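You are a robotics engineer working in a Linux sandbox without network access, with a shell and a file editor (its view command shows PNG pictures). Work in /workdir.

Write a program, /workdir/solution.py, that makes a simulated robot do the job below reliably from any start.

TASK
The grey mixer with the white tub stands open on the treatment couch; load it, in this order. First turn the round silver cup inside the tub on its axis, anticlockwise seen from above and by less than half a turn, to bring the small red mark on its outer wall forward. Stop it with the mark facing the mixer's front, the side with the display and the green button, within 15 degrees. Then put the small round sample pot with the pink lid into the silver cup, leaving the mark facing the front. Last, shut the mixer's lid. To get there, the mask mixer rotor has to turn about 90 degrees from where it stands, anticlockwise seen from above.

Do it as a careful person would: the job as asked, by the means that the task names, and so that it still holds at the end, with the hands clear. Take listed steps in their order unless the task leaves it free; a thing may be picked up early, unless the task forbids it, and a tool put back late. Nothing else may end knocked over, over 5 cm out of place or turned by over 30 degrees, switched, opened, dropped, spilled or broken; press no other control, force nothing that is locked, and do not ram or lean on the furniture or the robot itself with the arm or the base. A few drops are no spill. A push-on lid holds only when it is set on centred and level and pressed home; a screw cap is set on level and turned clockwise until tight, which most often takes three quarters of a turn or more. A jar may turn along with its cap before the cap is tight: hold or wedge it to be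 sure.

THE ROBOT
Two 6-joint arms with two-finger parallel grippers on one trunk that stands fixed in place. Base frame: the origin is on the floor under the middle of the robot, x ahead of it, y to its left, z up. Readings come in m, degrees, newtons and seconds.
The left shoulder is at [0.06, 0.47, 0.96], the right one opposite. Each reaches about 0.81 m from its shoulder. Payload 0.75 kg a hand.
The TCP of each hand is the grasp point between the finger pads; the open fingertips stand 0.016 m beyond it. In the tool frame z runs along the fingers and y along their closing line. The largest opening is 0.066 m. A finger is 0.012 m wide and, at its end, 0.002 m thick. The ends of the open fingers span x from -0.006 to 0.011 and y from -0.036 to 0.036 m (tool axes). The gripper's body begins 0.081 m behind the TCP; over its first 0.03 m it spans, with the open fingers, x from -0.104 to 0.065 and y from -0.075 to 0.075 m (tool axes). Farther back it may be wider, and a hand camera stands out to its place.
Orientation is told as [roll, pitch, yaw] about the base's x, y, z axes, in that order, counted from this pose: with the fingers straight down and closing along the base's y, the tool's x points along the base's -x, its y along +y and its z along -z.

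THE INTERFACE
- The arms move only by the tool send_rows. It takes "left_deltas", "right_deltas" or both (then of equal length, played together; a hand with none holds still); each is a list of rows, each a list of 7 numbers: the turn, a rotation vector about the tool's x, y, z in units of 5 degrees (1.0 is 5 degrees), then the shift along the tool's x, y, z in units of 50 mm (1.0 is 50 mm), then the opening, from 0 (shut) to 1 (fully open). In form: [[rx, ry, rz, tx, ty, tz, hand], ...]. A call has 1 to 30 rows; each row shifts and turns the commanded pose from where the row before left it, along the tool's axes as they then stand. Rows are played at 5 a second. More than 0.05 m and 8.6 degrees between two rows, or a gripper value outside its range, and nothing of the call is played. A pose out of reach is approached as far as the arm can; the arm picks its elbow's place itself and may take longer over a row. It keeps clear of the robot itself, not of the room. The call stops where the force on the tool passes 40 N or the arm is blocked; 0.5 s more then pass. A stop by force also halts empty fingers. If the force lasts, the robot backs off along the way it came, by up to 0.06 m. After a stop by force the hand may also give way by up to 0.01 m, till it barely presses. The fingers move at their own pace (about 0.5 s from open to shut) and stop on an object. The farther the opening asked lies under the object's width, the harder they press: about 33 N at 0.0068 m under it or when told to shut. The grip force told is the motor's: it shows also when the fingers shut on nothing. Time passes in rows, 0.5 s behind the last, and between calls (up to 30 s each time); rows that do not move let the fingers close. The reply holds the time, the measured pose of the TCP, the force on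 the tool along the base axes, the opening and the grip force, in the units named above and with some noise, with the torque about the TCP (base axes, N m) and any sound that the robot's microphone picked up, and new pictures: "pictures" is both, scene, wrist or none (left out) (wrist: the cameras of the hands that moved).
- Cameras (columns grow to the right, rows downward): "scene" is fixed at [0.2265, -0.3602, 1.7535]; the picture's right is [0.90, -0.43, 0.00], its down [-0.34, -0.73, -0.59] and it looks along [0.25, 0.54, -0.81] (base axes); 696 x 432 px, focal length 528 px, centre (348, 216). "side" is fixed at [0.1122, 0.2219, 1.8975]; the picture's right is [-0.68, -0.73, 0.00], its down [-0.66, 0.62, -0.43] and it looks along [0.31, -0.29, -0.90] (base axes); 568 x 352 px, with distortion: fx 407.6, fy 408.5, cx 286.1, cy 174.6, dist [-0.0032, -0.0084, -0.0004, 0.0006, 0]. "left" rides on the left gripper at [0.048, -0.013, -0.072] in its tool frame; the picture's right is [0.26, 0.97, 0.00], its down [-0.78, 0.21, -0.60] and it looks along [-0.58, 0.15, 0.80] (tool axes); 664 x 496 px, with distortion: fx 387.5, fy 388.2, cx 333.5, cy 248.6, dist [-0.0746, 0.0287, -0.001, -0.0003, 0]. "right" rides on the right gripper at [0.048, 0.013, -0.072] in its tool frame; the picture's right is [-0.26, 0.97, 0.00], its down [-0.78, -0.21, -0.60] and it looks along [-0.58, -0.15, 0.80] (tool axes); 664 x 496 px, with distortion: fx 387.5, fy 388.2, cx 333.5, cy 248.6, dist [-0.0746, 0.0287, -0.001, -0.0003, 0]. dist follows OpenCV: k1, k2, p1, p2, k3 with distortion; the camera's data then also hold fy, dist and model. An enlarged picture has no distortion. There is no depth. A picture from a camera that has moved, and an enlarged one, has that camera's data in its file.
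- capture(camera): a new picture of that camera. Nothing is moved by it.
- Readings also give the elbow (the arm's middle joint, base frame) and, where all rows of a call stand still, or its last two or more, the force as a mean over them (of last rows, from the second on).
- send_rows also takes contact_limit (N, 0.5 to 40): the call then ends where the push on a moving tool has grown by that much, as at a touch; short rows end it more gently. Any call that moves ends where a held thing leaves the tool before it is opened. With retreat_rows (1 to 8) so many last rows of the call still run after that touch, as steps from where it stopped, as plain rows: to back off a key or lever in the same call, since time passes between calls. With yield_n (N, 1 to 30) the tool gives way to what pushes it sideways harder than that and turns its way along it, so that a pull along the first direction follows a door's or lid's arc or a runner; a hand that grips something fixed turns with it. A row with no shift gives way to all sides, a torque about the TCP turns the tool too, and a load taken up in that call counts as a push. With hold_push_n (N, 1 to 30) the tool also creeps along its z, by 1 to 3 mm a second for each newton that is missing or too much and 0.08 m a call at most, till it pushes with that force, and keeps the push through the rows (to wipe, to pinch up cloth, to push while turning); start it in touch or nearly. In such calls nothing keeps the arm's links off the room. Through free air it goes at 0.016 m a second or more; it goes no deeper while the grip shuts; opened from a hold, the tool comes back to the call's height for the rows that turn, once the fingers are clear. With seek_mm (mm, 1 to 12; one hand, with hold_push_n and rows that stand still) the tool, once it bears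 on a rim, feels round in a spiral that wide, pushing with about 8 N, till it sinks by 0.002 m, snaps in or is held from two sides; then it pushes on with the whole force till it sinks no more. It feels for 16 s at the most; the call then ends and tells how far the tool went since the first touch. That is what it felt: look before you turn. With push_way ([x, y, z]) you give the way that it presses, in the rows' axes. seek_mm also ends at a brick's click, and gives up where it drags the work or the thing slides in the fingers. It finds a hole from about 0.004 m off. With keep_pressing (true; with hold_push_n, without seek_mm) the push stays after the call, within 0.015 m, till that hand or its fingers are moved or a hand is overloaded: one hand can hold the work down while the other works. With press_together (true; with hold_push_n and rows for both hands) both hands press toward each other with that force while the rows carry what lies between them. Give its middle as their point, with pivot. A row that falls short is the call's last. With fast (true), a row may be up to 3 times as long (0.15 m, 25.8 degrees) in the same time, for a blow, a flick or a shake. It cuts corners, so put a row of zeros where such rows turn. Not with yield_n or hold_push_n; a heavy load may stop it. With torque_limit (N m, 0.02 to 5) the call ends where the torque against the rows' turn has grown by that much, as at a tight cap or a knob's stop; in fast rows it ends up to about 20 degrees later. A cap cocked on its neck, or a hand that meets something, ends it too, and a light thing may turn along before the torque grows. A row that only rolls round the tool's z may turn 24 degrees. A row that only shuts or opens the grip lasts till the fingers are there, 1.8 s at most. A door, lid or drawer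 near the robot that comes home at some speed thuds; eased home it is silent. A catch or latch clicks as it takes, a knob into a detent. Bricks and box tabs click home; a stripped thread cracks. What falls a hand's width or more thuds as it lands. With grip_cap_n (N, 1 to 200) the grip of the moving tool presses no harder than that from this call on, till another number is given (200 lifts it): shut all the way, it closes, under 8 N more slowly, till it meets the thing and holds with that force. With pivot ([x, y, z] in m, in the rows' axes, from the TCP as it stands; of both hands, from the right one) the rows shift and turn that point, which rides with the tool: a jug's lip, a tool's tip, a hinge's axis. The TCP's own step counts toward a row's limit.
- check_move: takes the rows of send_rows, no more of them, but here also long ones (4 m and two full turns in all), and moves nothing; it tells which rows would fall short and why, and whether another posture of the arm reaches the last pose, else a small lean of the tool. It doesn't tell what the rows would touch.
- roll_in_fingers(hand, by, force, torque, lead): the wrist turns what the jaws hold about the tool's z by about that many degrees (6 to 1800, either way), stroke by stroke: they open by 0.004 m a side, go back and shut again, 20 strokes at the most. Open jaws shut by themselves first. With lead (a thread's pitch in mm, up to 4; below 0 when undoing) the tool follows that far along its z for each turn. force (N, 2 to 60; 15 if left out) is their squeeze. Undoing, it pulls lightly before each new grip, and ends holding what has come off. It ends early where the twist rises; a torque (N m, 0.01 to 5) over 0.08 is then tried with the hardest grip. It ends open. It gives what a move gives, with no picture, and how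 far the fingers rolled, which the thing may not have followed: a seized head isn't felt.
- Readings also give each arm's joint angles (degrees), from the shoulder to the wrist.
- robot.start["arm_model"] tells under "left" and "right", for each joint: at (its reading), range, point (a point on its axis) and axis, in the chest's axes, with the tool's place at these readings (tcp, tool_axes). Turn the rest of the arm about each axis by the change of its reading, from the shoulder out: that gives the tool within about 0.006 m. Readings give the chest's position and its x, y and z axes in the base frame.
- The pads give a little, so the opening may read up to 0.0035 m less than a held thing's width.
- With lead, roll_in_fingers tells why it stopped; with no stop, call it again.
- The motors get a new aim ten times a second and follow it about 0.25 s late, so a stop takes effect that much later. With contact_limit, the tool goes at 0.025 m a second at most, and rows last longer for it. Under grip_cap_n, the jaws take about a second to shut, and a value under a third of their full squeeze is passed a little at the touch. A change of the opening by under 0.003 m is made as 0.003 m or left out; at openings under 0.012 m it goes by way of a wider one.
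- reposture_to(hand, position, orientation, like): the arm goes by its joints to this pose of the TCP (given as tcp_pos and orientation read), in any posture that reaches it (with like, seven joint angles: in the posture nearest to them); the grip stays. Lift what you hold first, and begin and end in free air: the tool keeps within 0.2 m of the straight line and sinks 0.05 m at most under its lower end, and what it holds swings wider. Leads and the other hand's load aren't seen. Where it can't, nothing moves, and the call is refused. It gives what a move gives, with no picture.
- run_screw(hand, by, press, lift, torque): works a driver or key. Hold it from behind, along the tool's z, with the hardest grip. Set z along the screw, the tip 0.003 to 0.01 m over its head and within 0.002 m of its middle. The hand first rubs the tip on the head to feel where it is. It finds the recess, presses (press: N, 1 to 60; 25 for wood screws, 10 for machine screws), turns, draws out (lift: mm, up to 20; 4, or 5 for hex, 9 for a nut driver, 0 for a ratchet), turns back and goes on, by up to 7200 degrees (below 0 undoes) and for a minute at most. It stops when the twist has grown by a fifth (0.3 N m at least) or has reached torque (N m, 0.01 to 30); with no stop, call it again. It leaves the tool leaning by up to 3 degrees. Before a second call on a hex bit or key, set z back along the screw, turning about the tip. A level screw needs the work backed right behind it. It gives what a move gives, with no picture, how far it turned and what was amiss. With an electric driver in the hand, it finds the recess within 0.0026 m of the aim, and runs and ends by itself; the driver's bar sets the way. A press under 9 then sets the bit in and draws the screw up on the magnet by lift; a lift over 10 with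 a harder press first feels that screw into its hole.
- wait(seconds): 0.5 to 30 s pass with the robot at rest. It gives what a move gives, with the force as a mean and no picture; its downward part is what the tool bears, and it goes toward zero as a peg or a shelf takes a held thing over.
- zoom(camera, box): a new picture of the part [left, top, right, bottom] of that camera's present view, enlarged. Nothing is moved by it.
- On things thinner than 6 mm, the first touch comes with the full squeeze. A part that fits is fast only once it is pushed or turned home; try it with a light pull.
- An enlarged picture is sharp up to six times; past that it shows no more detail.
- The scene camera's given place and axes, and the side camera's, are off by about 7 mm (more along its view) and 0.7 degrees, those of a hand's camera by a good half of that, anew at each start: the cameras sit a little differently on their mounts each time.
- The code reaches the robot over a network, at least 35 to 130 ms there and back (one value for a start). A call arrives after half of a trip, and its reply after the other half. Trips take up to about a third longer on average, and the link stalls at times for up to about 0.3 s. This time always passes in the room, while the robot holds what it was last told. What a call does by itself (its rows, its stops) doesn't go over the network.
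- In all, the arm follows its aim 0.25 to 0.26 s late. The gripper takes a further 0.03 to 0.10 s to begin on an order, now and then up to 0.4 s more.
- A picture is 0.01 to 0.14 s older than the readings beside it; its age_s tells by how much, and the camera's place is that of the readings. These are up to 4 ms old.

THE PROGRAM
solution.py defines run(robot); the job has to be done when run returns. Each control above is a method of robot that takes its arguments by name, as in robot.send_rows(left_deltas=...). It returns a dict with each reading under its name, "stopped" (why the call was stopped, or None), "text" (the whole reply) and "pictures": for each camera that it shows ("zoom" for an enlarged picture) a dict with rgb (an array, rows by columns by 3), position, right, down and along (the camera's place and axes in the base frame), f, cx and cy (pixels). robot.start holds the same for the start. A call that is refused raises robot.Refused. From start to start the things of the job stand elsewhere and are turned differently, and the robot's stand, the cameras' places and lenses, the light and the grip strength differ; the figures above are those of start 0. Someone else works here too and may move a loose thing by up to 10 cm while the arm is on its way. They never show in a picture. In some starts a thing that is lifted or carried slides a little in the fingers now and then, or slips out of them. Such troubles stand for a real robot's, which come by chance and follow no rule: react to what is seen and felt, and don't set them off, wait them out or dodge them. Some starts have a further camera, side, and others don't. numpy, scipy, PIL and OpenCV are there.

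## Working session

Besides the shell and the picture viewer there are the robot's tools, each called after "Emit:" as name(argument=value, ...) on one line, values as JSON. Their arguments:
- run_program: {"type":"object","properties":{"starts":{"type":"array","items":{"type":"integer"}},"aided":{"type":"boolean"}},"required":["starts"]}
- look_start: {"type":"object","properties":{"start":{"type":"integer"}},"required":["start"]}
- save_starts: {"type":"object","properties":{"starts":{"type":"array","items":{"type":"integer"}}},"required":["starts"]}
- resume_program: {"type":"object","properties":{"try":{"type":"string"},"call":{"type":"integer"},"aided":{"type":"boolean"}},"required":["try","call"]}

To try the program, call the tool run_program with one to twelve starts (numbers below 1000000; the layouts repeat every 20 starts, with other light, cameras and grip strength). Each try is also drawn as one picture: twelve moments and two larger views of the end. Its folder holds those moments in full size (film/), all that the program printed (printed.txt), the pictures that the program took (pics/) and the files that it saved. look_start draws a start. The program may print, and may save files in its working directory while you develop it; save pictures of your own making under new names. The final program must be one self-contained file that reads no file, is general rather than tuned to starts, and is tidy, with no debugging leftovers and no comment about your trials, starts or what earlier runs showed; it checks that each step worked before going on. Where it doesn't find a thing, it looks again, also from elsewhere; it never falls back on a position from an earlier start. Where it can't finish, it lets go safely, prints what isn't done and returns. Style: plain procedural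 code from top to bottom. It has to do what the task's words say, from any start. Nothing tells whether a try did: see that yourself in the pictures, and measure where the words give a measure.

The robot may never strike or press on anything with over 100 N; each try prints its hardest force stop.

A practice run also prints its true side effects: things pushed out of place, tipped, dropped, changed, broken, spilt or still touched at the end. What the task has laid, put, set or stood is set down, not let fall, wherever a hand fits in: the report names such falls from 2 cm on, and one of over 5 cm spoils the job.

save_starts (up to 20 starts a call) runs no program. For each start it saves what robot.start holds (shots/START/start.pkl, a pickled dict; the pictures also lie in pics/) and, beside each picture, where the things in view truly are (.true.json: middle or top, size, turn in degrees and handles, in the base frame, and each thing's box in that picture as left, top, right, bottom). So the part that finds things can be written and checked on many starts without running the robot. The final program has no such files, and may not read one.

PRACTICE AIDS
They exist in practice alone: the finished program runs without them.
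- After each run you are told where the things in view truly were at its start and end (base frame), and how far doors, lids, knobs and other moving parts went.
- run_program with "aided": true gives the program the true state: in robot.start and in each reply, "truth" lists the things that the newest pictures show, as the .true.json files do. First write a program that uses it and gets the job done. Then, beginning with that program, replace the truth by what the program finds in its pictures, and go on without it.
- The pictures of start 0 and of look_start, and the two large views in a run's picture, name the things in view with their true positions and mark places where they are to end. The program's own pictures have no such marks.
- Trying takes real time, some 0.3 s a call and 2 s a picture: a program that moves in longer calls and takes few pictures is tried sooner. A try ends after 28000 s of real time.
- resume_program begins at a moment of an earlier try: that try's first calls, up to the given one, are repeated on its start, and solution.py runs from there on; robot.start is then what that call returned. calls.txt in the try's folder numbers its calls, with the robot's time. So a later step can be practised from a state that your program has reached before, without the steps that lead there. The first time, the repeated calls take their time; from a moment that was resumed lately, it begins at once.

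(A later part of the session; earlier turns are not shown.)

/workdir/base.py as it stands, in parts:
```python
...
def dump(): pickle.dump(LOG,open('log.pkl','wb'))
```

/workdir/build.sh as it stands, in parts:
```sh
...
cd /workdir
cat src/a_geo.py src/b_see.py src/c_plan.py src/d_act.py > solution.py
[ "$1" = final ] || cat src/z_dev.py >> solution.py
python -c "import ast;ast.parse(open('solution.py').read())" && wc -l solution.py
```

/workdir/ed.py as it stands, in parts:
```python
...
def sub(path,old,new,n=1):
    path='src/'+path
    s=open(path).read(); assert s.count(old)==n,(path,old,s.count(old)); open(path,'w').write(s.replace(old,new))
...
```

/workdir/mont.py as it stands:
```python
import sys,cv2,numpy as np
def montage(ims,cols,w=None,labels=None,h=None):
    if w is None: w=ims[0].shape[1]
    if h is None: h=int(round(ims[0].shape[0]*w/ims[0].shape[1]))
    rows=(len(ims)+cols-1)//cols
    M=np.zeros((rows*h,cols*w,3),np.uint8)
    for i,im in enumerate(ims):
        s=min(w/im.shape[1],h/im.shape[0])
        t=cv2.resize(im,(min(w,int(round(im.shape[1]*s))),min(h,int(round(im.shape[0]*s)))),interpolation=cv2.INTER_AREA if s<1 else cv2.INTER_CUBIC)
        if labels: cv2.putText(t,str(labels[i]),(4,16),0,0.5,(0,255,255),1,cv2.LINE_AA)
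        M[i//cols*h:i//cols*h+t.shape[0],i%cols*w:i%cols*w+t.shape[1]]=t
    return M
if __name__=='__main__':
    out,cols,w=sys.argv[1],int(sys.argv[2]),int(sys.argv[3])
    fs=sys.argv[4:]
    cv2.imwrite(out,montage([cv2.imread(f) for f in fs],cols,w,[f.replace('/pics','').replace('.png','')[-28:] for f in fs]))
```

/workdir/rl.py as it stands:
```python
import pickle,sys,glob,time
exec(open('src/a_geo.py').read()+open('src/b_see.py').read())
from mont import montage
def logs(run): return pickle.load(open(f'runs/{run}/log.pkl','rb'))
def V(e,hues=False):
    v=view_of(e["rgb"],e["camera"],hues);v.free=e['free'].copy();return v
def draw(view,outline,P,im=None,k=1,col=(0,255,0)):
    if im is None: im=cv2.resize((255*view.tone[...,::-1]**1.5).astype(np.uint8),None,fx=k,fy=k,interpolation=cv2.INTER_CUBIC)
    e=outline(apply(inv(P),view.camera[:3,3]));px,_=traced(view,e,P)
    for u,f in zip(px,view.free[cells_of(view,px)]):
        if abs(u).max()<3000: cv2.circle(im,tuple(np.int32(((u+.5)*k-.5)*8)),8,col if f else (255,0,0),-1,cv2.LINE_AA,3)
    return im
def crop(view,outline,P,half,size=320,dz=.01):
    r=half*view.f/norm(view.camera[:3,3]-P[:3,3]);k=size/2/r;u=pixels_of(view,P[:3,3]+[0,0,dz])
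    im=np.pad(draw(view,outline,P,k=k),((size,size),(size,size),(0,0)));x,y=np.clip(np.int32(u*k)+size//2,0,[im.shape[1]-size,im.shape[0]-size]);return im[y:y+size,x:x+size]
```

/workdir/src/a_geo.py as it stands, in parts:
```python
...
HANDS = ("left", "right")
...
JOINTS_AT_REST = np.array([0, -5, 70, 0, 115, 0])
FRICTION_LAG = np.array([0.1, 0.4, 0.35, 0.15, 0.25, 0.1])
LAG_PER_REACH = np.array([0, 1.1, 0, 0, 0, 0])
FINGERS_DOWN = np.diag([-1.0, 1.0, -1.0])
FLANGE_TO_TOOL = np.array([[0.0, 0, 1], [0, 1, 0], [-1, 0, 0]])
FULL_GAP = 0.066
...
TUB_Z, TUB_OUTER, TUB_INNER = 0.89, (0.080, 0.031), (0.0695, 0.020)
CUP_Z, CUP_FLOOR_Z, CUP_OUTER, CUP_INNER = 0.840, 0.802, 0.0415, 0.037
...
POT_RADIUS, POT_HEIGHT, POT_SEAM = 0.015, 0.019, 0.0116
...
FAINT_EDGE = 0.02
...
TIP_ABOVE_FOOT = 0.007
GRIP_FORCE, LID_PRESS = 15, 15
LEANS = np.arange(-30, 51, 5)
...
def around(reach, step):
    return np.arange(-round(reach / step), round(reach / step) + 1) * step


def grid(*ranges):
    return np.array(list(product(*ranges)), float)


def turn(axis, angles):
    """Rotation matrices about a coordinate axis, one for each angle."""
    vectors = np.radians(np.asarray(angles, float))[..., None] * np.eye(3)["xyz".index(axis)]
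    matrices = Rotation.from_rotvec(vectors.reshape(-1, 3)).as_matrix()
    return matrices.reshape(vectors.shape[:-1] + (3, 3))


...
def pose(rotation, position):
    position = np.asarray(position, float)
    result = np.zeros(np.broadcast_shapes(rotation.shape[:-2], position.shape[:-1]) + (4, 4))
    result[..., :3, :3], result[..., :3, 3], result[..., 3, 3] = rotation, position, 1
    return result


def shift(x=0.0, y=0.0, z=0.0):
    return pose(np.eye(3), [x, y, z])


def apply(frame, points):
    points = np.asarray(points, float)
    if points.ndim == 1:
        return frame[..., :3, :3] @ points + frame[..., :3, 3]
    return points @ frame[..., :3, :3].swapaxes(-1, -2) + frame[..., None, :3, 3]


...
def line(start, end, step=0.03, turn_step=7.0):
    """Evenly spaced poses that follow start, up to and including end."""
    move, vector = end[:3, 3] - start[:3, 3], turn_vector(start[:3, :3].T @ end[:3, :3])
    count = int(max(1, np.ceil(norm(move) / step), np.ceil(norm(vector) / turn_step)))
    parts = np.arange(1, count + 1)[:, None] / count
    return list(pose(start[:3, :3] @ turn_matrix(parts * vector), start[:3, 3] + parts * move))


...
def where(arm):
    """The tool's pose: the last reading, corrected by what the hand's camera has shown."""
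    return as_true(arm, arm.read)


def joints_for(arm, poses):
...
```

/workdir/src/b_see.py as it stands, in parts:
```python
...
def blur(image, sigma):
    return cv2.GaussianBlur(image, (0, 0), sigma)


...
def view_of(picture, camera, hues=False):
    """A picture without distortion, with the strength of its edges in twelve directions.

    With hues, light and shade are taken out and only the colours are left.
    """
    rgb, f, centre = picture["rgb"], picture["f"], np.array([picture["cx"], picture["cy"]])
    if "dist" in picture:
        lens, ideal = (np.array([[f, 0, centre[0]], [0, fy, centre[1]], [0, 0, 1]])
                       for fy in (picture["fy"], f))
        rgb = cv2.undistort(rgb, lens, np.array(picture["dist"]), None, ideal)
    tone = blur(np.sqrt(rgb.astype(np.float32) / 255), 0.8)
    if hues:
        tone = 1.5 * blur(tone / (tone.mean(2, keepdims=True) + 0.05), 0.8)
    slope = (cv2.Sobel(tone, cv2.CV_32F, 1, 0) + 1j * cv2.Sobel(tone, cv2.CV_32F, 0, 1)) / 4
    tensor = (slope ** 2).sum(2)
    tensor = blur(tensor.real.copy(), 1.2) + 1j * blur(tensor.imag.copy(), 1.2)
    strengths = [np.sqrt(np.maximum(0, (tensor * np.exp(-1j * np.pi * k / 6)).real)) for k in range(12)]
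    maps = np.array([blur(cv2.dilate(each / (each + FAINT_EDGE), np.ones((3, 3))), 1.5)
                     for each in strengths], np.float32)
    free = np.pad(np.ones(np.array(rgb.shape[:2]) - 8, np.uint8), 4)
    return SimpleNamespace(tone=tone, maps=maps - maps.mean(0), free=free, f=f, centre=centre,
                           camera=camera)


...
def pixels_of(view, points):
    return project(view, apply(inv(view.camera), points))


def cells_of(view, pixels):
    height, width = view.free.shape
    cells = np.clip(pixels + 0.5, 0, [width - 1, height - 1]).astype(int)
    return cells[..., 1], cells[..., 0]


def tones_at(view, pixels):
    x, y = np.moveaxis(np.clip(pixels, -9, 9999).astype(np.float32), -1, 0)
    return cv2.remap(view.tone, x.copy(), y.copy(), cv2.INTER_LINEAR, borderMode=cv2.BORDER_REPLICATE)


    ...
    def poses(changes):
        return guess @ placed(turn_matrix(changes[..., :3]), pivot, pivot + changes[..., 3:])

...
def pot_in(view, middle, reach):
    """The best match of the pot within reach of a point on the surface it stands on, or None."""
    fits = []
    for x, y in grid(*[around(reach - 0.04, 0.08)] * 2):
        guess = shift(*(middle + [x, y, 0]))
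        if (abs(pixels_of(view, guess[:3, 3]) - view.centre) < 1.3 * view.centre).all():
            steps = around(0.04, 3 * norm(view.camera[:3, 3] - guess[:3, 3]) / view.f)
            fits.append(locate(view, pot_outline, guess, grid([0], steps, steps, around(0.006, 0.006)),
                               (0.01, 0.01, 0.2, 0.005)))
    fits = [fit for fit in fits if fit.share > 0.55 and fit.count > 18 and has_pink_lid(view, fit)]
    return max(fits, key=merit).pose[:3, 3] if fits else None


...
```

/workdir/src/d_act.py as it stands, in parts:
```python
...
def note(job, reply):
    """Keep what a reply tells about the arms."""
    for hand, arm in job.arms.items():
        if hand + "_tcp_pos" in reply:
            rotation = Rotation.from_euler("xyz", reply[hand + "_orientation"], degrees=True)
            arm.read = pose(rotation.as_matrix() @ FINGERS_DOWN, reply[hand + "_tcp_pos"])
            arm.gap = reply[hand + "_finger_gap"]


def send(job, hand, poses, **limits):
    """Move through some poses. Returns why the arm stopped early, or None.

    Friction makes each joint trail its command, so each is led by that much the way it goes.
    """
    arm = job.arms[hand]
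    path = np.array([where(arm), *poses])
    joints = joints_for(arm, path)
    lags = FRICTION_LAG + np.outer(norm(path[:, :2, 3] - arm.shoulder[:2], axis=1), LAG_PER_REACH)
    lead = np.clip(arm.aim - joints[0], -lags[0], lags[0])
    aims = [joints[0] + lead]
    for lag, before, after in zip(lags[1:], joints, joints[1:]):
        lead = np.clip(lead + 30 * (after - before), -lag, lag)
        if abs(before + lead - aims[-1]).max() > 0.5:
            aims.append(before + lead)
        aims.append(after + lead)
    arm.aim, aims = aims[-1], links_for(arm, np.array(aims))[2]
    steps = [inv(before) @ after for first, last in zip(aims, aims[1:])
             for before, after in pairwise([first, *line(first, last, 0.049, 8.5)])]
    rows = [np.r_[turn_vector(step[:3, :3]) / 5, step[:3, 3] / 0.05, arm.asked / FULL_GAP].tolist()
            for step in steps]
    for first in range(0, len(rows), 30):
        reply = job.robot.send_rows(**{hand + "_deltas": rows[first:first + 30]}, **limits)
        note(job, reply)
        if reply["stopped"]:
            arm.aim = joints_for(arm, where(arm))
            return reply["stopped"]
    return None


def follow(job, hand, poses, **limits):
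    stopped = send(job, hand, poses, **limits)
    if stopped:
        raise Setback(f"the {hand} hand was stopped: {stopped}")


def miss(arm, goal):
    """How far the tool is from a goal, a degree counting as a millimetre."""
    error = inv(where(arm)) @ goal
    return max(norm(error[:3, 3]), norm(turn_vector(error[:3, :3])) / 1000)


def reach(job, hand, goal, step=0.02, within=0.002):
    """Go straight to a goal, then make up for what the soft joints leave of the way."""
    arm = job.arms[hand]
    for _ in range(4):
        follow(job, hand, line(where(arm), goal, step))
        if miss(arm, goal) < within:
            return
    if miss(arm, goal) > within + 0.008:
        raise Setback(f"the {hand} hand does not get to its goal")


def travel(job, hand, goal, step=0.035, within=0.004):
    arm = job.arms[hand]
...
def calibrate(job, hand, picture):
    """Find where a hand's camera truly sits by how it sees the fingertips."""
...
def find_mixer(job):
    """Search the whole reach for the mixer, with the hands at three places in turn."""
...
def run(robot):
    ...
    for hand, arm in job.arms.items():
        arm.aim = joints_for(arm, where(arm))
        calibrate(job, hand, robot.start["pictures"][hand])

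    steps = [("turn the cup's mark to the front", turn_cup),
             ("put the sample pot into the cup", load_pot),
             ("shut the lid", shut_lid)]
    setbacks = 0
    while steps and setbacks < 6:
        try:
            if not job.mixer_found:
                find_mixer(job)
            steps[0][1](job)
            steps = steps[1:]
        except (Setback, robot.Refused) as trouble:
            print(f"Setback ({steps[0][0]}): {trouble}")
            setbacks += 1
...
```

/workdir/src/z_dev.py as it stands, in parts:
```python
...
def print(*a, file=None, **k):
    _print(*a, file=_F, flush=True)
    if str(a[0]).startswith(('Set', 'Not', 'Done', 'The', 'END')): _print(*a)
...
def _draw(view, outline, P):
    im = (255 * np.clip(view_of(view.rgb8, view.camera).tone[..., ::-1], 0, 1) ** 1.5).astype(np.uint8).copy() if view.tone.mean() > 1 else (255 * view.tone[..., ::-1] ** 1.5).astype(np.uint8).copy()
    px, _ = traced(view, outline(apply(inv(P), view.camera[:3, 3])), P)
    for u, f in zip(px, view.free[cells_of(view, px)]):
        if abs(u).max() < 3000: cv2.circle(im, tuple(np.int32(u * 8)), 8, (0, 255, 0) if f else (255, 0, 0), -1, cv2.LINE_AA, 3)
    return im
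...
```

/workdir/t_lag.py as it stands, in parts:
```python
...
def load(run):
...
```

View /tmp/m.png

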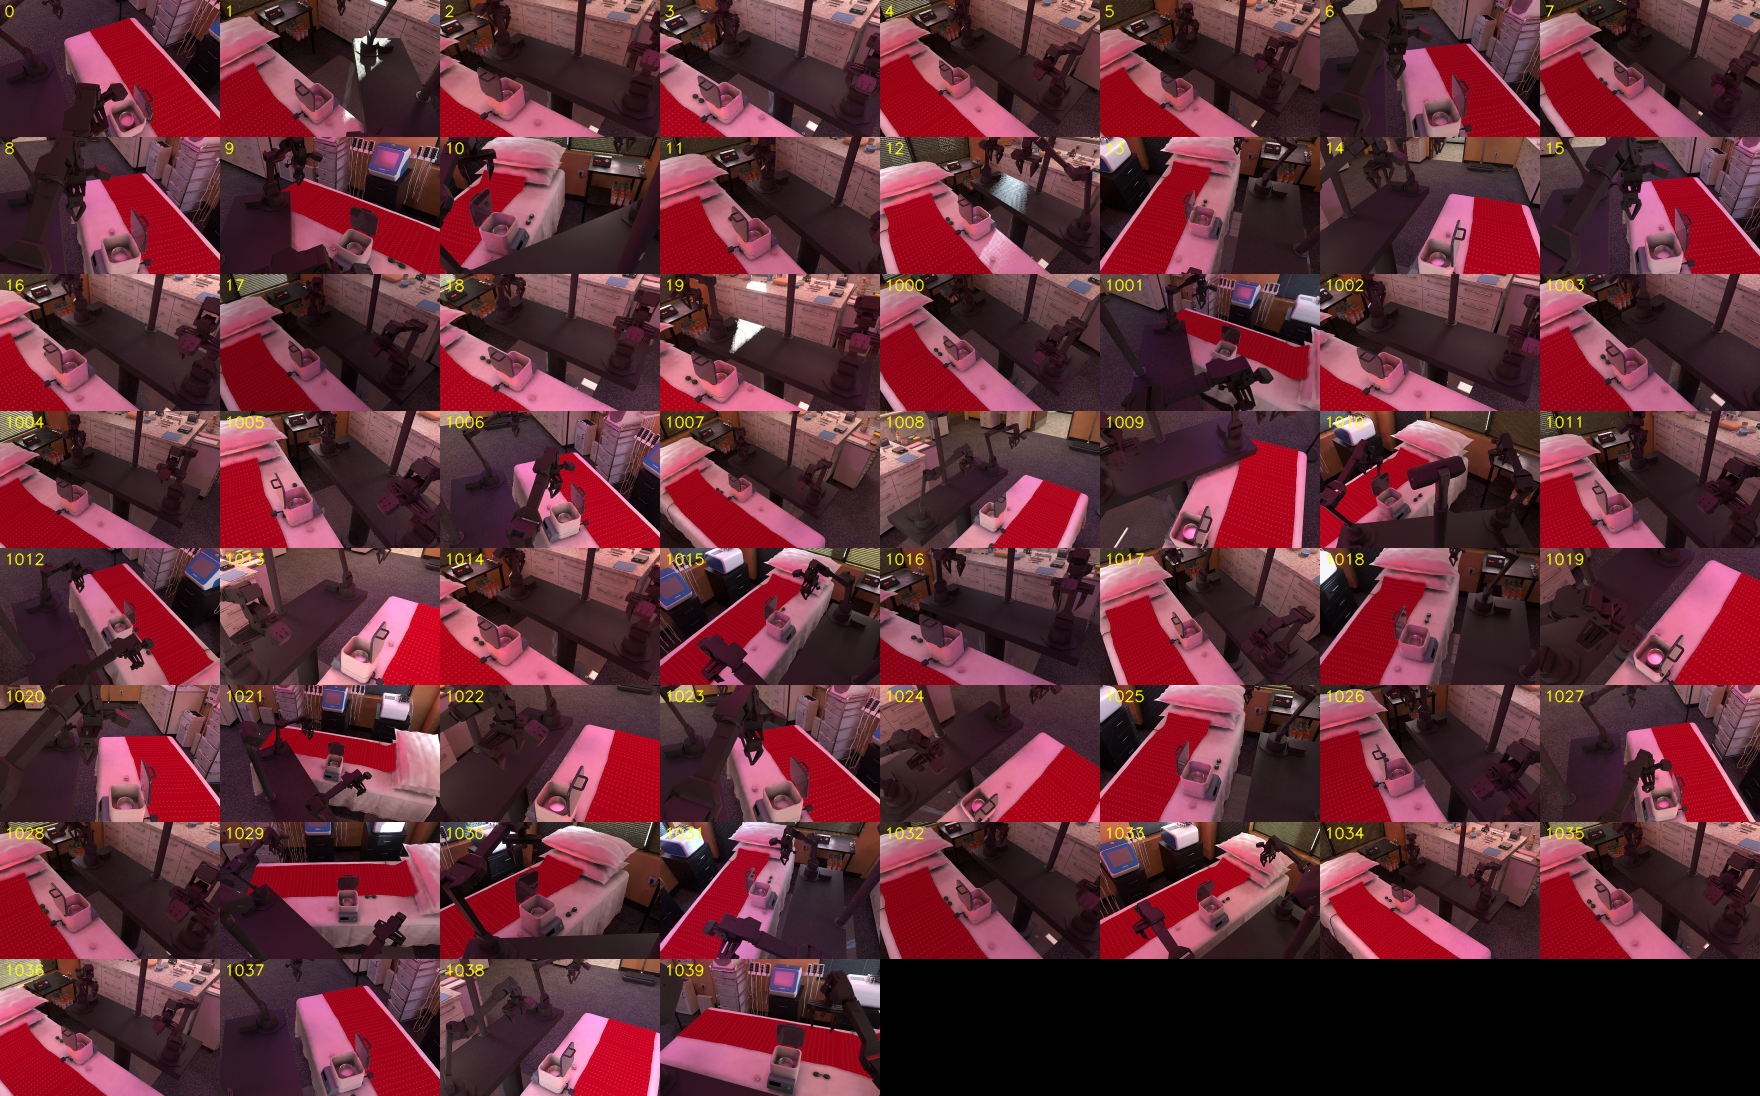

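```bash
cd /workdir && cat > t_fm.py <<'E'
import pickle,json,glob,sys,time
exec(''.join(open(f'src/{f}.py').read() for f in('a_geo','b_see','c_plan','d_act')))
class Moved(Exception): pass
_loc=locate;best=[]
def locate(*a,**k):
    r=_loc(*a,**k);best.append(r);return r
for i in map(int,sys.argv[1:]):
    s=pickle.load(open(f'shots/{i}/start.pkl','rb'));T={}
    for f in glob.glob(f'shots/{i}/pics/*.true.json'):
        for t in json.load(open(f))['things']: T[t['name']]=t
    n=[0]
    def rows(**k):
        n[0]+=1
        raise Moved
    robot=SimpleNamespace(start=s,capture=lambda camera:{'pictures':{camera:s['pictures'][camera]}},send_rows=rows)
    job=SimpleNamespace(robot=robot,arms={},mixer=None,lid=85)
    for h in HANDS:
        job.arms[h]=SimpleNamespace(shoulder=np.add(s["chest position"],s["arm_model"][h]["point"][1]),twist=np.eye(3),offset=np.zeros(3),mount_share=-1,asked=FULL_GAP)
    note(job,s)
    for h,a in job.arms.items():
        a.aim=joints_for(a,where(a));calibrate(job,h,s['pictures'][h])
    best.clear();t=time.time()
    try:
        find_mixer(job);res='ok'
    except Moved: res='NOT IN FIXED'
    b=max(best,key=merit);c=T['mask mixer rotor']['pivot'];yaw=T['mask mixer rotor cup']['yaw']-90 if 'mask mixer rotor cup' in T else np.nan
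    print(i,res,'side' in s['pictures'],'n%.0f s%.2f'%(b.count,b.share),'err',np.round(1000*(apply(b.pose,[0,0,CUP_Z])[:2]-c[:2])),'%.1f'%(np.degrees(np.arctan2(b.pose[1,0],b.pose[0,0]))-yaw),['%.2f'%a.mount_share for a in job.arms.values()],'%.0fs'%(time.time()-t),flush=True)
E
export OMP_NUM_THREADS=1; (python t_fm.py $(seq 1000 1019) > /tmp/a.txt &  python t_fm.py $(seq 1020 1039) > /tmp/b.txt; wait); cat /tmp/a.txt /tmp/b.txt
```

```text
1000 ok True n191 s0.77 err [ 4. -8.] -0.1 ['0.97', '0.94'] 6s
1001 ok True n187 s0.75 err [ 4. 10.] -0.4 ['0.94', '0.78'] 6s
1002 ok True n173 s0.70 err [-3.  3.] -0.6 ['0.91', '0.86'] 6s
1003 ok True n178 s0.72 err [6. 2.] -0.6 ['0.96', '0.93'] 6s
1004 ok True n184 s0.75 err [-3.  4.] 0.2 ['0.98', '0.95'] 5s
1005 ok True n178 s0.72 err [-7.  1.] -0.1 ['0.98', '0.99'] 6s
1006 ok True n190 s0.76 err [-1.  5.] -0.1 ['0.98', '0.98'] 6s
1007 ok True n168 s0.68 err [-0. -3.] 0.2 ['0.92', '0.95'] 6s
1008 ok True n137 s0.77 err [-1.  8.] -0.0 ['0.96', '0.83'] 6s
1009 ok True n169 s0.69 err [-7.  1.] -0.2 ['0.91', '0.87'] 6s
1010 ok True n182 s0.74 err [ -4. -13.] 0.2 ['0.98', '0.92'] 7s
1011 ok True n145 s0.82 err [-7. -7.] -0.4 ['0.98', '0.96'] 6s
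1012 ok True n177 s0.72 err [ 8. -0.] -0.1 ['0.96', '0.99'] 6s
1013 ok True n190 s0.78 err [-4.  4.] 0.0 ['0.97', '0.97'] 6s
1014 ok True n191 s0.77 err [8. 7.] -0.3 ['0.95', '0.97'] 6s
1015 ok True n173 s0.74 err [-23. -23.] -1.0 ['0.99', '0.96'] 5s
1016 ok True n180 s0.72 err [-7.  9.] -0.7 ['0.98', '0.97'] 5s
1017 ok True n149 s0.79 err [-17. -12.] -0.9 ['0.99', '0.97'] 5s
1018 ok True n180 s0.73 err [6. 2.] 0.3 ['0.96', '0.97'] 6s
1019 ok True n190 s0.77 err [-2.  1.] -1.0 ['0.91', '0.92'] 6s
1020 ok True n171 s0.81 err [-5. -4.] -0.5 ['0.95', '0.99'] 6s
1021 ok True n194 s0.78 err [0. 9.] -0.3 ['0.96', '0.83'] 6s
1022 ok True n174 s0.72 err [-4.  3.] 0.1 ['0.96', '0.93'] 6s
1023 ok True n177 s0.83 err [ 5. 15.] 0.4 ['0.95', '0.95'] 6s
1024 ok True n185 s0.74 err [1. 7.] -0.2 ['0.97', '0.91'] 6s
1025 ok True n178 s0.75 err [-10.  -2.] -0.8 ['0.98', '0.98'] 6s
1026 ok True n191 s0.77 err [ 9. -8.] -0.6 ['0.97', '0.92'] 7s
1027 ok True n188 s0.76 err [ 3. -7.] -0.3 ['0.94', '0.94'] 7s
1028 ok True n186 s0.75 err [-9.  4.] -0.8 ['0.98', '0.97'] 6s
1029 ok True n181 s0.73 err [ 4. -2.] 0.2 ['0.96', '0.84'] 7s
1030 ok True n192 s0.78 err [-5. -9.] -0.4 ['0.98', '0.95'] 7s
1031 ok True n197 s0.79 err [6. 4.] -0.3 ['0.97', '0.89'] 6s
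1032 ok True n192 s0.77 err [ 7. -4.] -0.8 ['0.97', '0.98'] 6s
1033 ok True n183 s0.74 err [-4. -4.] -0.0 ['0.97', '0.95'] 6s
1034 ok True n122 s0.87 err [-39. -14.] -1.1 ['0.96', '0.98'] 5s
1035 ok True n149 s0.83 err [-22. -17.] -1.0 ['0.97', '0.91'] 6s
1036 ok True n150 s0.75 err [ 1. -2.] 1.4 ['0.95', '0.97'] 5s
1037 ok True n192 s0.78 err [6. 3.] 0.2 ['0.99', '0.98'] 6s
1038 ok True n135 s0.77 err [-13.   2.] 0.4 ['0.97', '0.94'] 5s
1039 ok True n161 s0.74 err [0. 5.] 0.2 ['0.94', '0.98'] 6s
```

```bash
cd /workdir && sed -e "s/^    n=\[0\]/    n=[0];s['pictures'].pop('side',None)/" t_fm.py > t_fm2.py && export OMP_NUM_THREADS=1; (python t_fm2.py $(seq 1000 1019) > /tmp/a.txt &  python t_fm2.py $(seq 1020 1039) > /tmp/b.txt; wait); cat /tmp/a.txt /tmp/b.txt | cut -c1-70; python - <<'E'
import pickle
print([i for i in list(range(20))+list(range(1000,1040)) if 'side' not in pickle.load(open(f'/workdir/shots/{i}/start.pkl','rb'))['pictures']])
E
```

```text
1000 ok False n141 s0.81 err [-5. -5.] -0.5 ['0.97', '0.94'] 3s
1001 ok False n147 s0.65 err [-1.  0.] -0.0 ['0.94', '0.78'] 3s
1002 ok False n125 s0.80 err [-5.  3.] -0.8 ['0.91', '0.86'] 3s
1003 ok False n147 s0.75 err [-11.   3.] -0.7 ['0.96', '0.93'] 3s
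1004 ok False n128 s0.85 err [ 7. -2.] -0.8 ['0.98', '0.95'] 3s
1005 ok False n144 s0.78 err [  3. -16.] 0.1 ['0.98', '0.99'] 3s
1006 ok False n176 s0.77 err [ -6. -11.] 0.2 ['0.98', '0.98'] 3s
1007 ok False n123 s0.82 err [  8. -53.] -0.3 ['0.92', '0.95'] 3s
1008 ok False n108 s0.67 err [ 8. -0.] 3.8 ['0.96', '0.83'] 2s
1009 ok False n123 s0.77 err [-1.  3.] 0.1 ['0.91', '0.87'] 3s
1010 ok False n172 s0.75 err [  4. -16.] -0.4 ['0.98', '0.92'] 3s
1011 ok False n145 s0.82 err [-7. -7.] -0.4 ['0.98', '0.96'] 3s
1012 ok False n165 s0.68 err [-11.  -0.] 0.5 ['0.96', '0.99'] 3s
1013 ok False n143 s0.79 err [-0. 24.] -0.1 ['0.97', '0.97'] 3s
1014 ok False n130 s0.82 err [8. 5.] 0.0 ['0.95', '0.97'] 3s
1015 ok False n173 s0.74 err [-23. -23.] -1.0 ['0.99', '0.96'] 3s
1016 ok False n120 s0.81 err [ -5. -19.] -0.5 ['0.98', '0.97'] 3s
1017 ok False n149 s0.79 err [-17. -12.] -0.9 ['0.99', '0.97'] 3s
1018 ok False n180 s0.73 err [6. 2.] 0.3 ['0.96', '0.97'] 3s
1019 NOT IN FIXED False n115 s0.56 err [11. -3.] 3.5 ['0.91', '0.92'] 
1020 ok False n171 s0.81 err [-5. -4.] -0.5 ['0.95', '0.99'] 3s
1021 ok False n175 s0.78 err [-26.  14.] 0.6 ['0.96', '0.83'] 3s
1022 ok False n141 s0.77 err [13.  8.] 0.1 ['0.96', '0.93'] 3s
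1023 ok False n177 s0.83 err [ 5. 15.] 0.4 ['0.95', '0.95'] 3s
1024 ok False n113 s0.76 err [-0.  4.] 0.4 ['0.97', '0.91'] 3s
1025 ok False n178 s0.75 err [-10.  -2.] -0.8 ['0.98', '0.98'] 3s
1026 ok False n148 s0.79 err [  6. -11.] 0.7 ['0.97', '0.92'] 3s
1027 ok False n168 s0.71 err [ -2. -10.] 0.5 ['0.94', '0.94'] 3s
1028 ok False n144 s0.79 err [ 2. -8.] 0.1 ['0.98', '0.97'] 3s
1029 ok False n172 s0.72 err [ -1. -16.] -0.2 ['0.96', '0.84'] 3s
1030 ok False n162 s0.74 err [ 8. -9.] -0.3 ['0.98', '0.95'] 3s
1031 ok False n176 s0.76 err [-2. 10.] 0.1 ['0.97', '0.89'] 3s
1032 ok False n137 s0.80 err [11. -7.] 0.0 ['0.97', '0.98'] 3s
1033 ok False n177 s0.75 err [-1.  2.] -1.3 ['0.97', '0.95'] 3s
1034 ok False n122 s0.87 err [-39. -14.] -1.1 ['0.96', '0.98'] 3s
1035 ok False n149 s0.83 err [-22. -17.] -1.0 ['0.97', '0.91'] 3s
1036 ok False n128 s0.86 err [ 1. -5.] -0.6 ['0.95', '0.97'] 2s
1037 ok False n192 s0.78 err [6. 3.] 0.2 ['0.99', '0.98'] 3s
1038 ok False n135 s0.77 err [-13.   2.] 0.4 ['0.97', '0.94'] 3s
1039 ok False n161 s0.74 err [0. 5.] 0.2 ['0.94', '0.98'] 3s
[]
```

```bash
cd /workdir && cat > t_pot5.py <<'E'
from rl import *
import sys,os
def view2(e,beta,gain,sig):
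    picture=e['rgb']
    rgb, f, centre = picture["rgb"], picture["f"], np.array([picture["cx"], picture["cy"]])
    if "dist" in picture:
        lens, ideal = (np.array([[f, 0, centre[0]], [0, fy, centre[1]], [0, 0, 1]]) for fy in (picture["fy"], f))
        rgb = cv2.undistort(rgb, lens, np.array(picture["dist"]), None, ideal)
    tone = blur(np.sqrt(rgb.astype(np.float32) / 255), 0.8)
    m=tone.mean(2,keepdims=True)+.05
    tone = gain * blur(tone / m * m**beta, sig)
    slope = (cv2.Sobel(tone, cv2.CV_32F, 1, 0) + 1j * cv2.Sobel(tone, cv2.CV_32F, 0, 1)) / 4
    tensor = (slope ** 2).sum(2)
    tensor = blur(tensor.real.copy(), 1.2) + 1j * blur(tensor.imag.copy(), 1.2)
    strengths = [np.sqrt(np.maximum(0, (tensor * np.exp(-1j * np.pi * k / 6)).real)) for k in range(12)]
    maps = np.array([blur(cv2.dilate(each / (each + FAINT_EDGE), np.ones((3, 3))), 1.5) for each in strengths], np.float32)
    return SimpleNamespace(tone=tone, maps=maps - maps.mean(0), free=e['free'], f=f, centre=centre,camera=e['camera'])
def pinkness(view,fit):
    spokes = turn("z", np.arange(0, 360, 15))[..., 0]
    rings = spokes * np.array([0.005, 0.011, 0.022])[:, None, None] + [0, 0, POT_HEIGHT]
    pixels = pixels_of(view, apply(fit.pose, rings))
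    red, green, _ = np.moveaxis(np.log(tones_at(view, pixels) + 0.01), -1, 0)
    in_sight = view.free[cells_of(view, pixels)] > 0
    lid, beside = (red - green)[:2][in_sight[:2]], (red - green)[2]
    if len(lid)<=20: return 9,0,0,0
    return lid.std(),lid.mean(),np.median(abs(beside-lid.mean())),np.median(lid.mean()-beside)
if __name__=='__main__':
  beta,gain,sig,starts=map(float,sys.argv[1:5])
  R=[]
  for run in sorted(os.listdir('runs')):
    if run<'007' or run.startswith('008') or not os.path.exists(f'runs/{run}/log.pkl'): continue
    for e in logs(run):
        if e['tag']!='pot': continue
        t=np.array(e['truth'].get('sample pot of cream')['centre'])
        view=view2(e,beta,gain,sig);middle,reach=e['middle'],e['reach']
        for x, y in grid(*[around(reach - 0.04, 0.08)] * 2):
            guess = shift(*(middle + [x, y, 0]))
            if (abs(pixels_of(view, guess[:3, 3]) - view.centre) < 1.3 * view.centre).all():
                steps = around(0.04, 3 * norm(view.camera[:3, 3] - guess[:3, 3]) / view.f)
                fit=locate(view, pot_outline, guess, grid([0], steps, steps, around(0.006, 0.006)),(0.01, 0.01, 0.2, 0.005),int(starts))
                err=fit.pose[:3,3]+[0,0,.009]-t
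                R.append((run,e['n'],reach,norm(err[:2])<.016,fit.count,fit.share,*pinkness(view,fit),*err,*fit.pose[:3,3]))
  pickle.dump(R,open('/tmp/pot_%s.pkl'%'_'.join(sys.argv[1:5]),'wb'))
E
cat > t_pot6.py <<'E'
import pickle,glob,numpy as np
np.set_printoptions(precision=2,suppress=True,linewidth=170)
for f in sorted(glob.glob('/tmp/pot_*.pkl')):
    R=pickle.load(open(f,'rb'));B={}
    for r in R:
        if r[3] and r[4]*r[5]>B.get(r[:2],(0,)*6)[4]*B.get(r[:2],(0,)*6)[5]: B[r[:2]]=r
    pink=lambda r: r[6]<.02 and r[7]>.12 and r[8]>.04
    T=sorted(B.values(),key=lambda r:r[5]);F=sorted([r for r in R if not r[3] and pink(r) and r[4]>15],key=lambda r:-r[5])
    print(f,len(T),'true lowest',[(r[0][:3]+'_'+r[0][9:],r[1],round(float(r[4])),round(float(r[5]),2),'p'*int(pink(r))) for r in T[:6]],'notpink',sum(not pink(r) for r in T))
    print('    false top',[(r[0][:3]+'_'+r[0][9:],r[1],round(float(r[4])),round(float(r[5]),2),round(float(r[9]),2)) for r in F[:5]])
    near=np.array([r[10:13] for r in T if r[2]<.1 and r[15]<.78])*1e3;print('    near err mean',near.mean(0),'sd',near.std(0),'median share',np.median([r[5] for r in T]).round(2))
E
export OMP_NUM_THREADS=1; rm -f /tmp/pot_*; (for a in "0 1.5 0.8 1" "0.3 1.7 0.8 1" "0.6 2 0.8 1"; do python t_pot5.py $a; done) & (for a in "0 2.5 1.2 1" "0.3 2.5 1.2 1" "0 1.5 0.8 5"; do python t_pot5.py $a; done); wait; python t_pot6.py
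```

```text
/tmp/pot_0.3_1.7_0.8_1.pkl 125 true lowest [('007_0', 51, 7, 0.21, ''), ('011_12', 82, 22, 0.46, ''), ('011_12', 86, 24, 0.5, 'p'), ('011_12', 84, 26, 0.53, 'p'), ('009_10', 118, 33, 0.69, 'p'), ('011_14', 80, 34, 0.71, 'p')] notpink 3
    false top [('011_12', 84, 24, 0.5, 0.1), ('007_0', 114, 23, 0.48, 0.03), ('011_12', 86, 23, 0.47, 0.11), ('007_0', 162, 22, 0.46, 0.03), ('007_0', 138, 22, 0.46, 0.03)]
    near err mean [1.25 0.36 1.54] sd [3.86 4.67 3.88] median share 0.89
/tmp/pot_0.3_2.5_1.2_1.pkl 125 true lowest [('007_0', 51, 8, 0.24, ''), ('011_12', 84, 26, 0.54, 'p'), ('011_12', 86, 28, 0.58, 'p'), ('011_12', 82, 31, 0.64, 'p'), ('011_12', 94, 33, 0.69, 'p'), ('009_10', 118, 34, 0.7, 'p')] notpink 2
    false top [('011_12', 84, 25, 0.51, 0.11), ('011_12', 86, 23, 0.49, 0.11), ('007_0', 114, 22, 0.47, 0.03), ('010_5', 80, 17, 0.46, -0.06), ('010_5', 86, 21, 0.44, 0.01)]
    near err mean [1.23 0.37 1.25] sd [3.89 4.66 3.79] median share 0.9
/tmp/pot_0.6_2_0.8_1.pkl 125 true lowest [('007_0', 51, 9, 0.27, ''), ('011_12', 84, 26, 0.54, 'p'), ('011_12', 86, 26, 0.55, 'p'), ('010_3', 46, 17, 0.62, 'p'), ('009_5', 82, 31, 0.64, 'p'), ('009_10', 118, 32, 0.66, 'p')] notpink 1
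    false top [('011_12', 84, 25, 0.52, 0.1), ('010_5', 74, 25, 0.52, 0.0), ('007_10', 33, 22, 0.45, 0.14), ('007_0', 114, 22, 0.45, 0.04), ('009_9', 71, 21, 0.44, -0.07)]
    near err mean [1.22 0.37 1.34] sd [3.87 4.66 4.07] median share 0.88
/tmp/pot_0_1.5_0.8_1.pkl 125 true lowest [('007_0', 51, 5, 0.15, ''), ('011_12', 82, 19, 0.39, 'p'), ('011_12', 84, 25, 0.52, 'p'), ('009_10', 39, 27, 0.57, 'p'), ('011_12', 86, 28, 0.58, 'p'), ('009_10', 80, 29, 0.6, 'p')] notpink 2
    false top [('011_12', 84, 24, 0.5, 0.09), ('007_0', 138, 21, 0.44, 0.03), ('007_0', 151, 21, 0.44, 0.03), ('007_0', 242, 21, 0.44, 0.03), ('007_0', 114, 21, 0.43, 0.03)]
    near err mean [1.13 0.49 0.15] sd [4.06 4.6  3.94] median share 0.82
/tmp/pot_0_1.5_0.8_5.pkl 125 true lowest [('007_0', 51, 5, 0.15, ''), ('011_12', 82, 22, 0.46, ''), ('011_12', 84, 25, 0.52, 'p'), ('009_10', 39, 27, 0.57, 'p'), ('011_12', 86, 28, 0.59, 'p'), ('009_10', 80, 29, 0.6, 'p')] notpink 3
    false top [('011_12', 84, 24, 0.51, 0.09), ('007_0', 151, 21, 0.45, 0.03), ('007_0', 138, 21, 0.44, 0.03), ('007_0', 242, 21, 0.44, 0.03), ('007_0', 254, 17, 0.43, -0.01)]
    near err mean [1.09 0.49 0.32] sd [4.07 4.63 3.86] median share 0.82
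/tmp/pot_0_2.5_1.2_1.pkl 125 true lowest [('007_0', 51, 8, 0.25, ''), ('011_12', 84, 26, 0.55, 'p'), ('011_12', 82, 29, 0.6, 'p'), ('009_10', 39, 32, 0.67, 'p'), ('011_12', 86, 32, 0.67, 'p'), ('010_3', 50, 33, 0.68, 'p')] notpink 2
    false top [('011_12', 84, 24, 0.51, 0.12), ('010_5', 86, 16, 0.45, -0.06), ('007_0', 138, 22, 0.45, 0.03), ('007_0', 114, 21, 0.44, 0.03), ('011_12', 86, 21, 0.43, 0.12)]
    near err mean [1.15 0.5  0.13] sd [4.08 4.61 3.96] median share 0.86
```

```bash
cd /workdir && cat > t_lag3.py <<'E'
from t_lag import *
rows=[]
for ri,run in enumerate(sys.argv[1:]):
    seg={'left':0,'right':0}
    for e in load(run):
        if e['stop']: seg[e['h']]+=1;continue
        if e['rows']==30: continue
        r=norm(e['m'][:2,3]-e['arm'].shoulder[:2]);d=np.diff(e['cs'],axis=0)
        for j in range(6):
            dq=e['q'][j]-e['q0'][j];s=np.sign(dq)
            if abs(dq)>.4 and (d[-3:,j]*s>-.02).all() and d[-3:,j].sum()*s>.2: rows.append((ri*100+(e['h']=='left')*10+seg[e['h']],j,r,s,e['c'][j]-e['q'][j],e['q'][1],e['q'][2]))
A=np.array(rows)
for j in range(6):
    a=A[(A[:,1]==j)&(A[:,2]>.38)];g=np.unique(a[:,0])
    X=np.c_[a[:,3],a[:,3]*(a[:,2]-.55),a[:,2]-.55,(a[:,0,None]==g)]
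    w=np.ones(len(a))
    for _ in range(5):
        b=np.linalg.lstsq(X*w[:,None],a[:,4]*w,rcond=None)[0];res=a[:,4]-X@b;w=1/np.sqrt(1+(res/.3)**2)
    per=[]
    for k in g:
        m=a[:,0]==k
        if (a[m,3]>0).sum()>2 and (a[m,3]<0).sum()>2: per.append(b[0]+(np.median(res[m&(a[:,3]>0)])-np.median(res[m&(a[:,3]<0)]))/2)
    print('joint',j,len(a),'half at .55: %.2f slope %.2f sag slope %.2f'%tuple(b[:3]),'res mad %.2f'%np.median(abs(res)),'per run',np.array(per))
E
python t_lag3.py 011_start5 011_start12 011_start2 011_start14
```

```text
joint 0 112 half at .55: 0.18 slope -0.47 sag slope 0.69 res mad 0.08 per run [ 0.18  0.07  0.21  0.15  0.22  0.17  0.18  0.21]
joint 1 193 half at .55: 1.22 slope 1.35 sag slope -3.51 res mad 0.19 per run [ 1.22  1.19  1.36  1.09  1.05  1.27  1.27  1.29]
joint 2 205 half at .55: 0.36 slope -0.43 sag slope 1.47 res mad 0.22 per run [ 0.39  0.57  0.49  0.25  0.43  0.35  0.24  0.48]
joint 3 135 half at .55: 0.16 slope 0.22 sag slope -0.80 res mad 0.14 per run [ 0.09 -0.06  0.17  0.22  0.25  0.14  0.10  0.18]
joint 4 211 half at .55: 0.23 slope -0.41 sag slope -2.12 res mad 0.19 per run [ 0.21  0.21  0.40  0.19  0.23  0.13  0.07  0.34]
joint 5 153 half at .55: 0.23 slope -0.04 sag slope 0.86 res mad 0.15 per run [ 0.19  0.09  0.22  0.22  0.17  0.25  0.22  0.25]
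```

```bash
cd /workdir && python - <<'E'
from ed import *
sub('a_geo.py','''FRICTION_LAG = np.array([0.1, 0.4, 0.35, 0.15, 0.25, 0.1])
LAG_PER_REACH = np.array([0, 1.1, 0, 0, 0, 0])
''','''FRICTION_LAG = np.array([0.17, 0.45, 0.36, 0.15, 0.23, 0.2])
LAG_PER_REACH = np.array([0, 1.35, 0, 0, 0, 0])
SAG_PER_REACH = np.array([0, 3.5, 0, 0, 0, 0])
''')
sub('a_geo.py','GRIP_FORCE, LID_PRESS = 15, 15','GRIP_FORCE, LID_PRESS, BEARING_FORCE = 15, 15, 11')
sub('d_act.py','''            arm.gap = reply[hand + "_finger_gap"]
''','''            arm.gap, arm.upthrust = reply[hand + "_finger_gap"], reply[hand + "_force"][2]


def slack(arm, poses):
    """The middle and the half width of the joint commands that leave the soft arm at some poses."""
    out = norm(poses[..., :2, 3] - arm.shoulder[:2], axis=-1, keepdims=True)
    return joints_for(arm, poses) - out * SAG_PER_REACH, FRICTION_LAG + out * LAG_PER_REACH
''')
sub('d_act.py','''    path = np.array([where(arm), *poses])
    joints = joints_for(arm, path)
    lags = FRICTION_LAG + np.outer(norm(path[:, :2, 3] - arm.shoulder[:2], axis=1), LAG_PER_REACH)
''','''    joints, lags = slack(arm, np.array([where(arm), *poses]))
''')
sub('d_act.py','arm.aim = joints_for(arm, where(arm))','arm.aim = slack(arm, where(arm))[0]',2)
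sub('d_act.py','''    """Go straight to a goal, then make up for what the soft joints leave of the way."""
    arm = job.arms[hand]
    for _ in range(4):
        follow(job, hand, line(where(arm), goal, step))
        if miss(arm, goal) < within:
            return
''','''    """Go straight to a goal, then make up for what the soft joints leave of the way.

    A tool that has come down on something is not pushed any further.
    """
    arm = job.arms[hand]
    for _ in range(4):
        follow(job, hand, line(where(arm), goal, step))
        bears = arm.upthrust > BEARING_FORCE and goal[2, 3] < where(arm)[2, 3] < TUB_Z
        if bears or miss(arm, goal) < within:
            break
''')
sub('d_act.py','setbacks < 6','setbacks < 12')
sub('b_see.py','tone = 1.5 * blur(tone / (tone.mean(2, keepdims=True) + 0.05), 0.8)','tone = 2.5 * blur(tone / (tone.mean(2, keepdims=True) + 0.05), 1.2)')
sub('b_see.py','fit.share > 0.55 and fit.count > 18','fit.share > 0.53 and fit.count > 18')
sub('z_dev.py',"if view.tone.mean() > 1 else","if view.tone.mean() > 1.01 else")
E
./build.sh; grep -n -A3 -B3 '#102' runs/010_start4/full.txt | cut -c1-220; cat t_lid.py; python mont.py /tmp/m.png 2 664 runs/010_start4/o102_align.jpg $(ls runs/010_start4/o*align.jpg | tail -1)
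```

```text
1243 solution.py
105-      #100 t185.7 r n5 [0.4062, -0.2165, 0.9745] F [-1.0, 0.5, -8.7] g 0.0 23.9 q [29, 6, 0, 100, 15, 60, 23] R 275.5 L -0.0 P [0.443, -0.156, 0.812]  
106-     reach miss [-5.8, 0.7, -6.0] 8.4
107-      #101 t188.2 r n10 [0.331, -0.2797, 1.0335] F [11.7, 6.9, 2.4] g 0.0659 0.1 q [25, -18, 0, 117, 19, 61, -39] R 275.5 L -0.0 P [0.443, -0.156, 0.812]  
108:   align #102 right far n51 s0.48 off [1.3, -4.6, -8.1] tw [1.2, 5.2, -0.0] jump [0.0, 0.0, 0.0] lid 0 M [0.4412, -0.1487] [0.44, -0.15, 0.8] -0.0
109-Setback (shut the lid): the mixer is not where it was
110-Traceback (most recent call last):
111-  File "solution.py", line 1176, in g
from rl import *
for run in sys.argv[1:]:
    for e in logs(run):
        if e['tag']!='align' or e['lid']!=0 or e['near']: continue
        view=V(e);M=e['mixer']
        distance = norm(view.camera[:3, 3] - apply(M, [0, 0, CUP_Z]));steps = around(0.06, 0.009 * distance)
        trials = grid(around(6, 3), steps, steps, around(0.008, 0.008));out=[]
        for lid in (0,2,4,7,10,20,30,60,85):
            f=locate(view, lambda eye: mixer_outline(eye, lid), M, trials, (3, 3, 0.02, 0.01))
            f=locate(view, lambda eye: mixer_outline(eye, lid), f.pose, np.zeros((1,4)), (3, 3, 0.02, 0.01))
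            out.append('%d:%.0f/%.2f'%(lid,f.count,f.share))
        print(run,e['n'],np.round(apply(inv(M),view.camera[:3,3]),2),*out)
```

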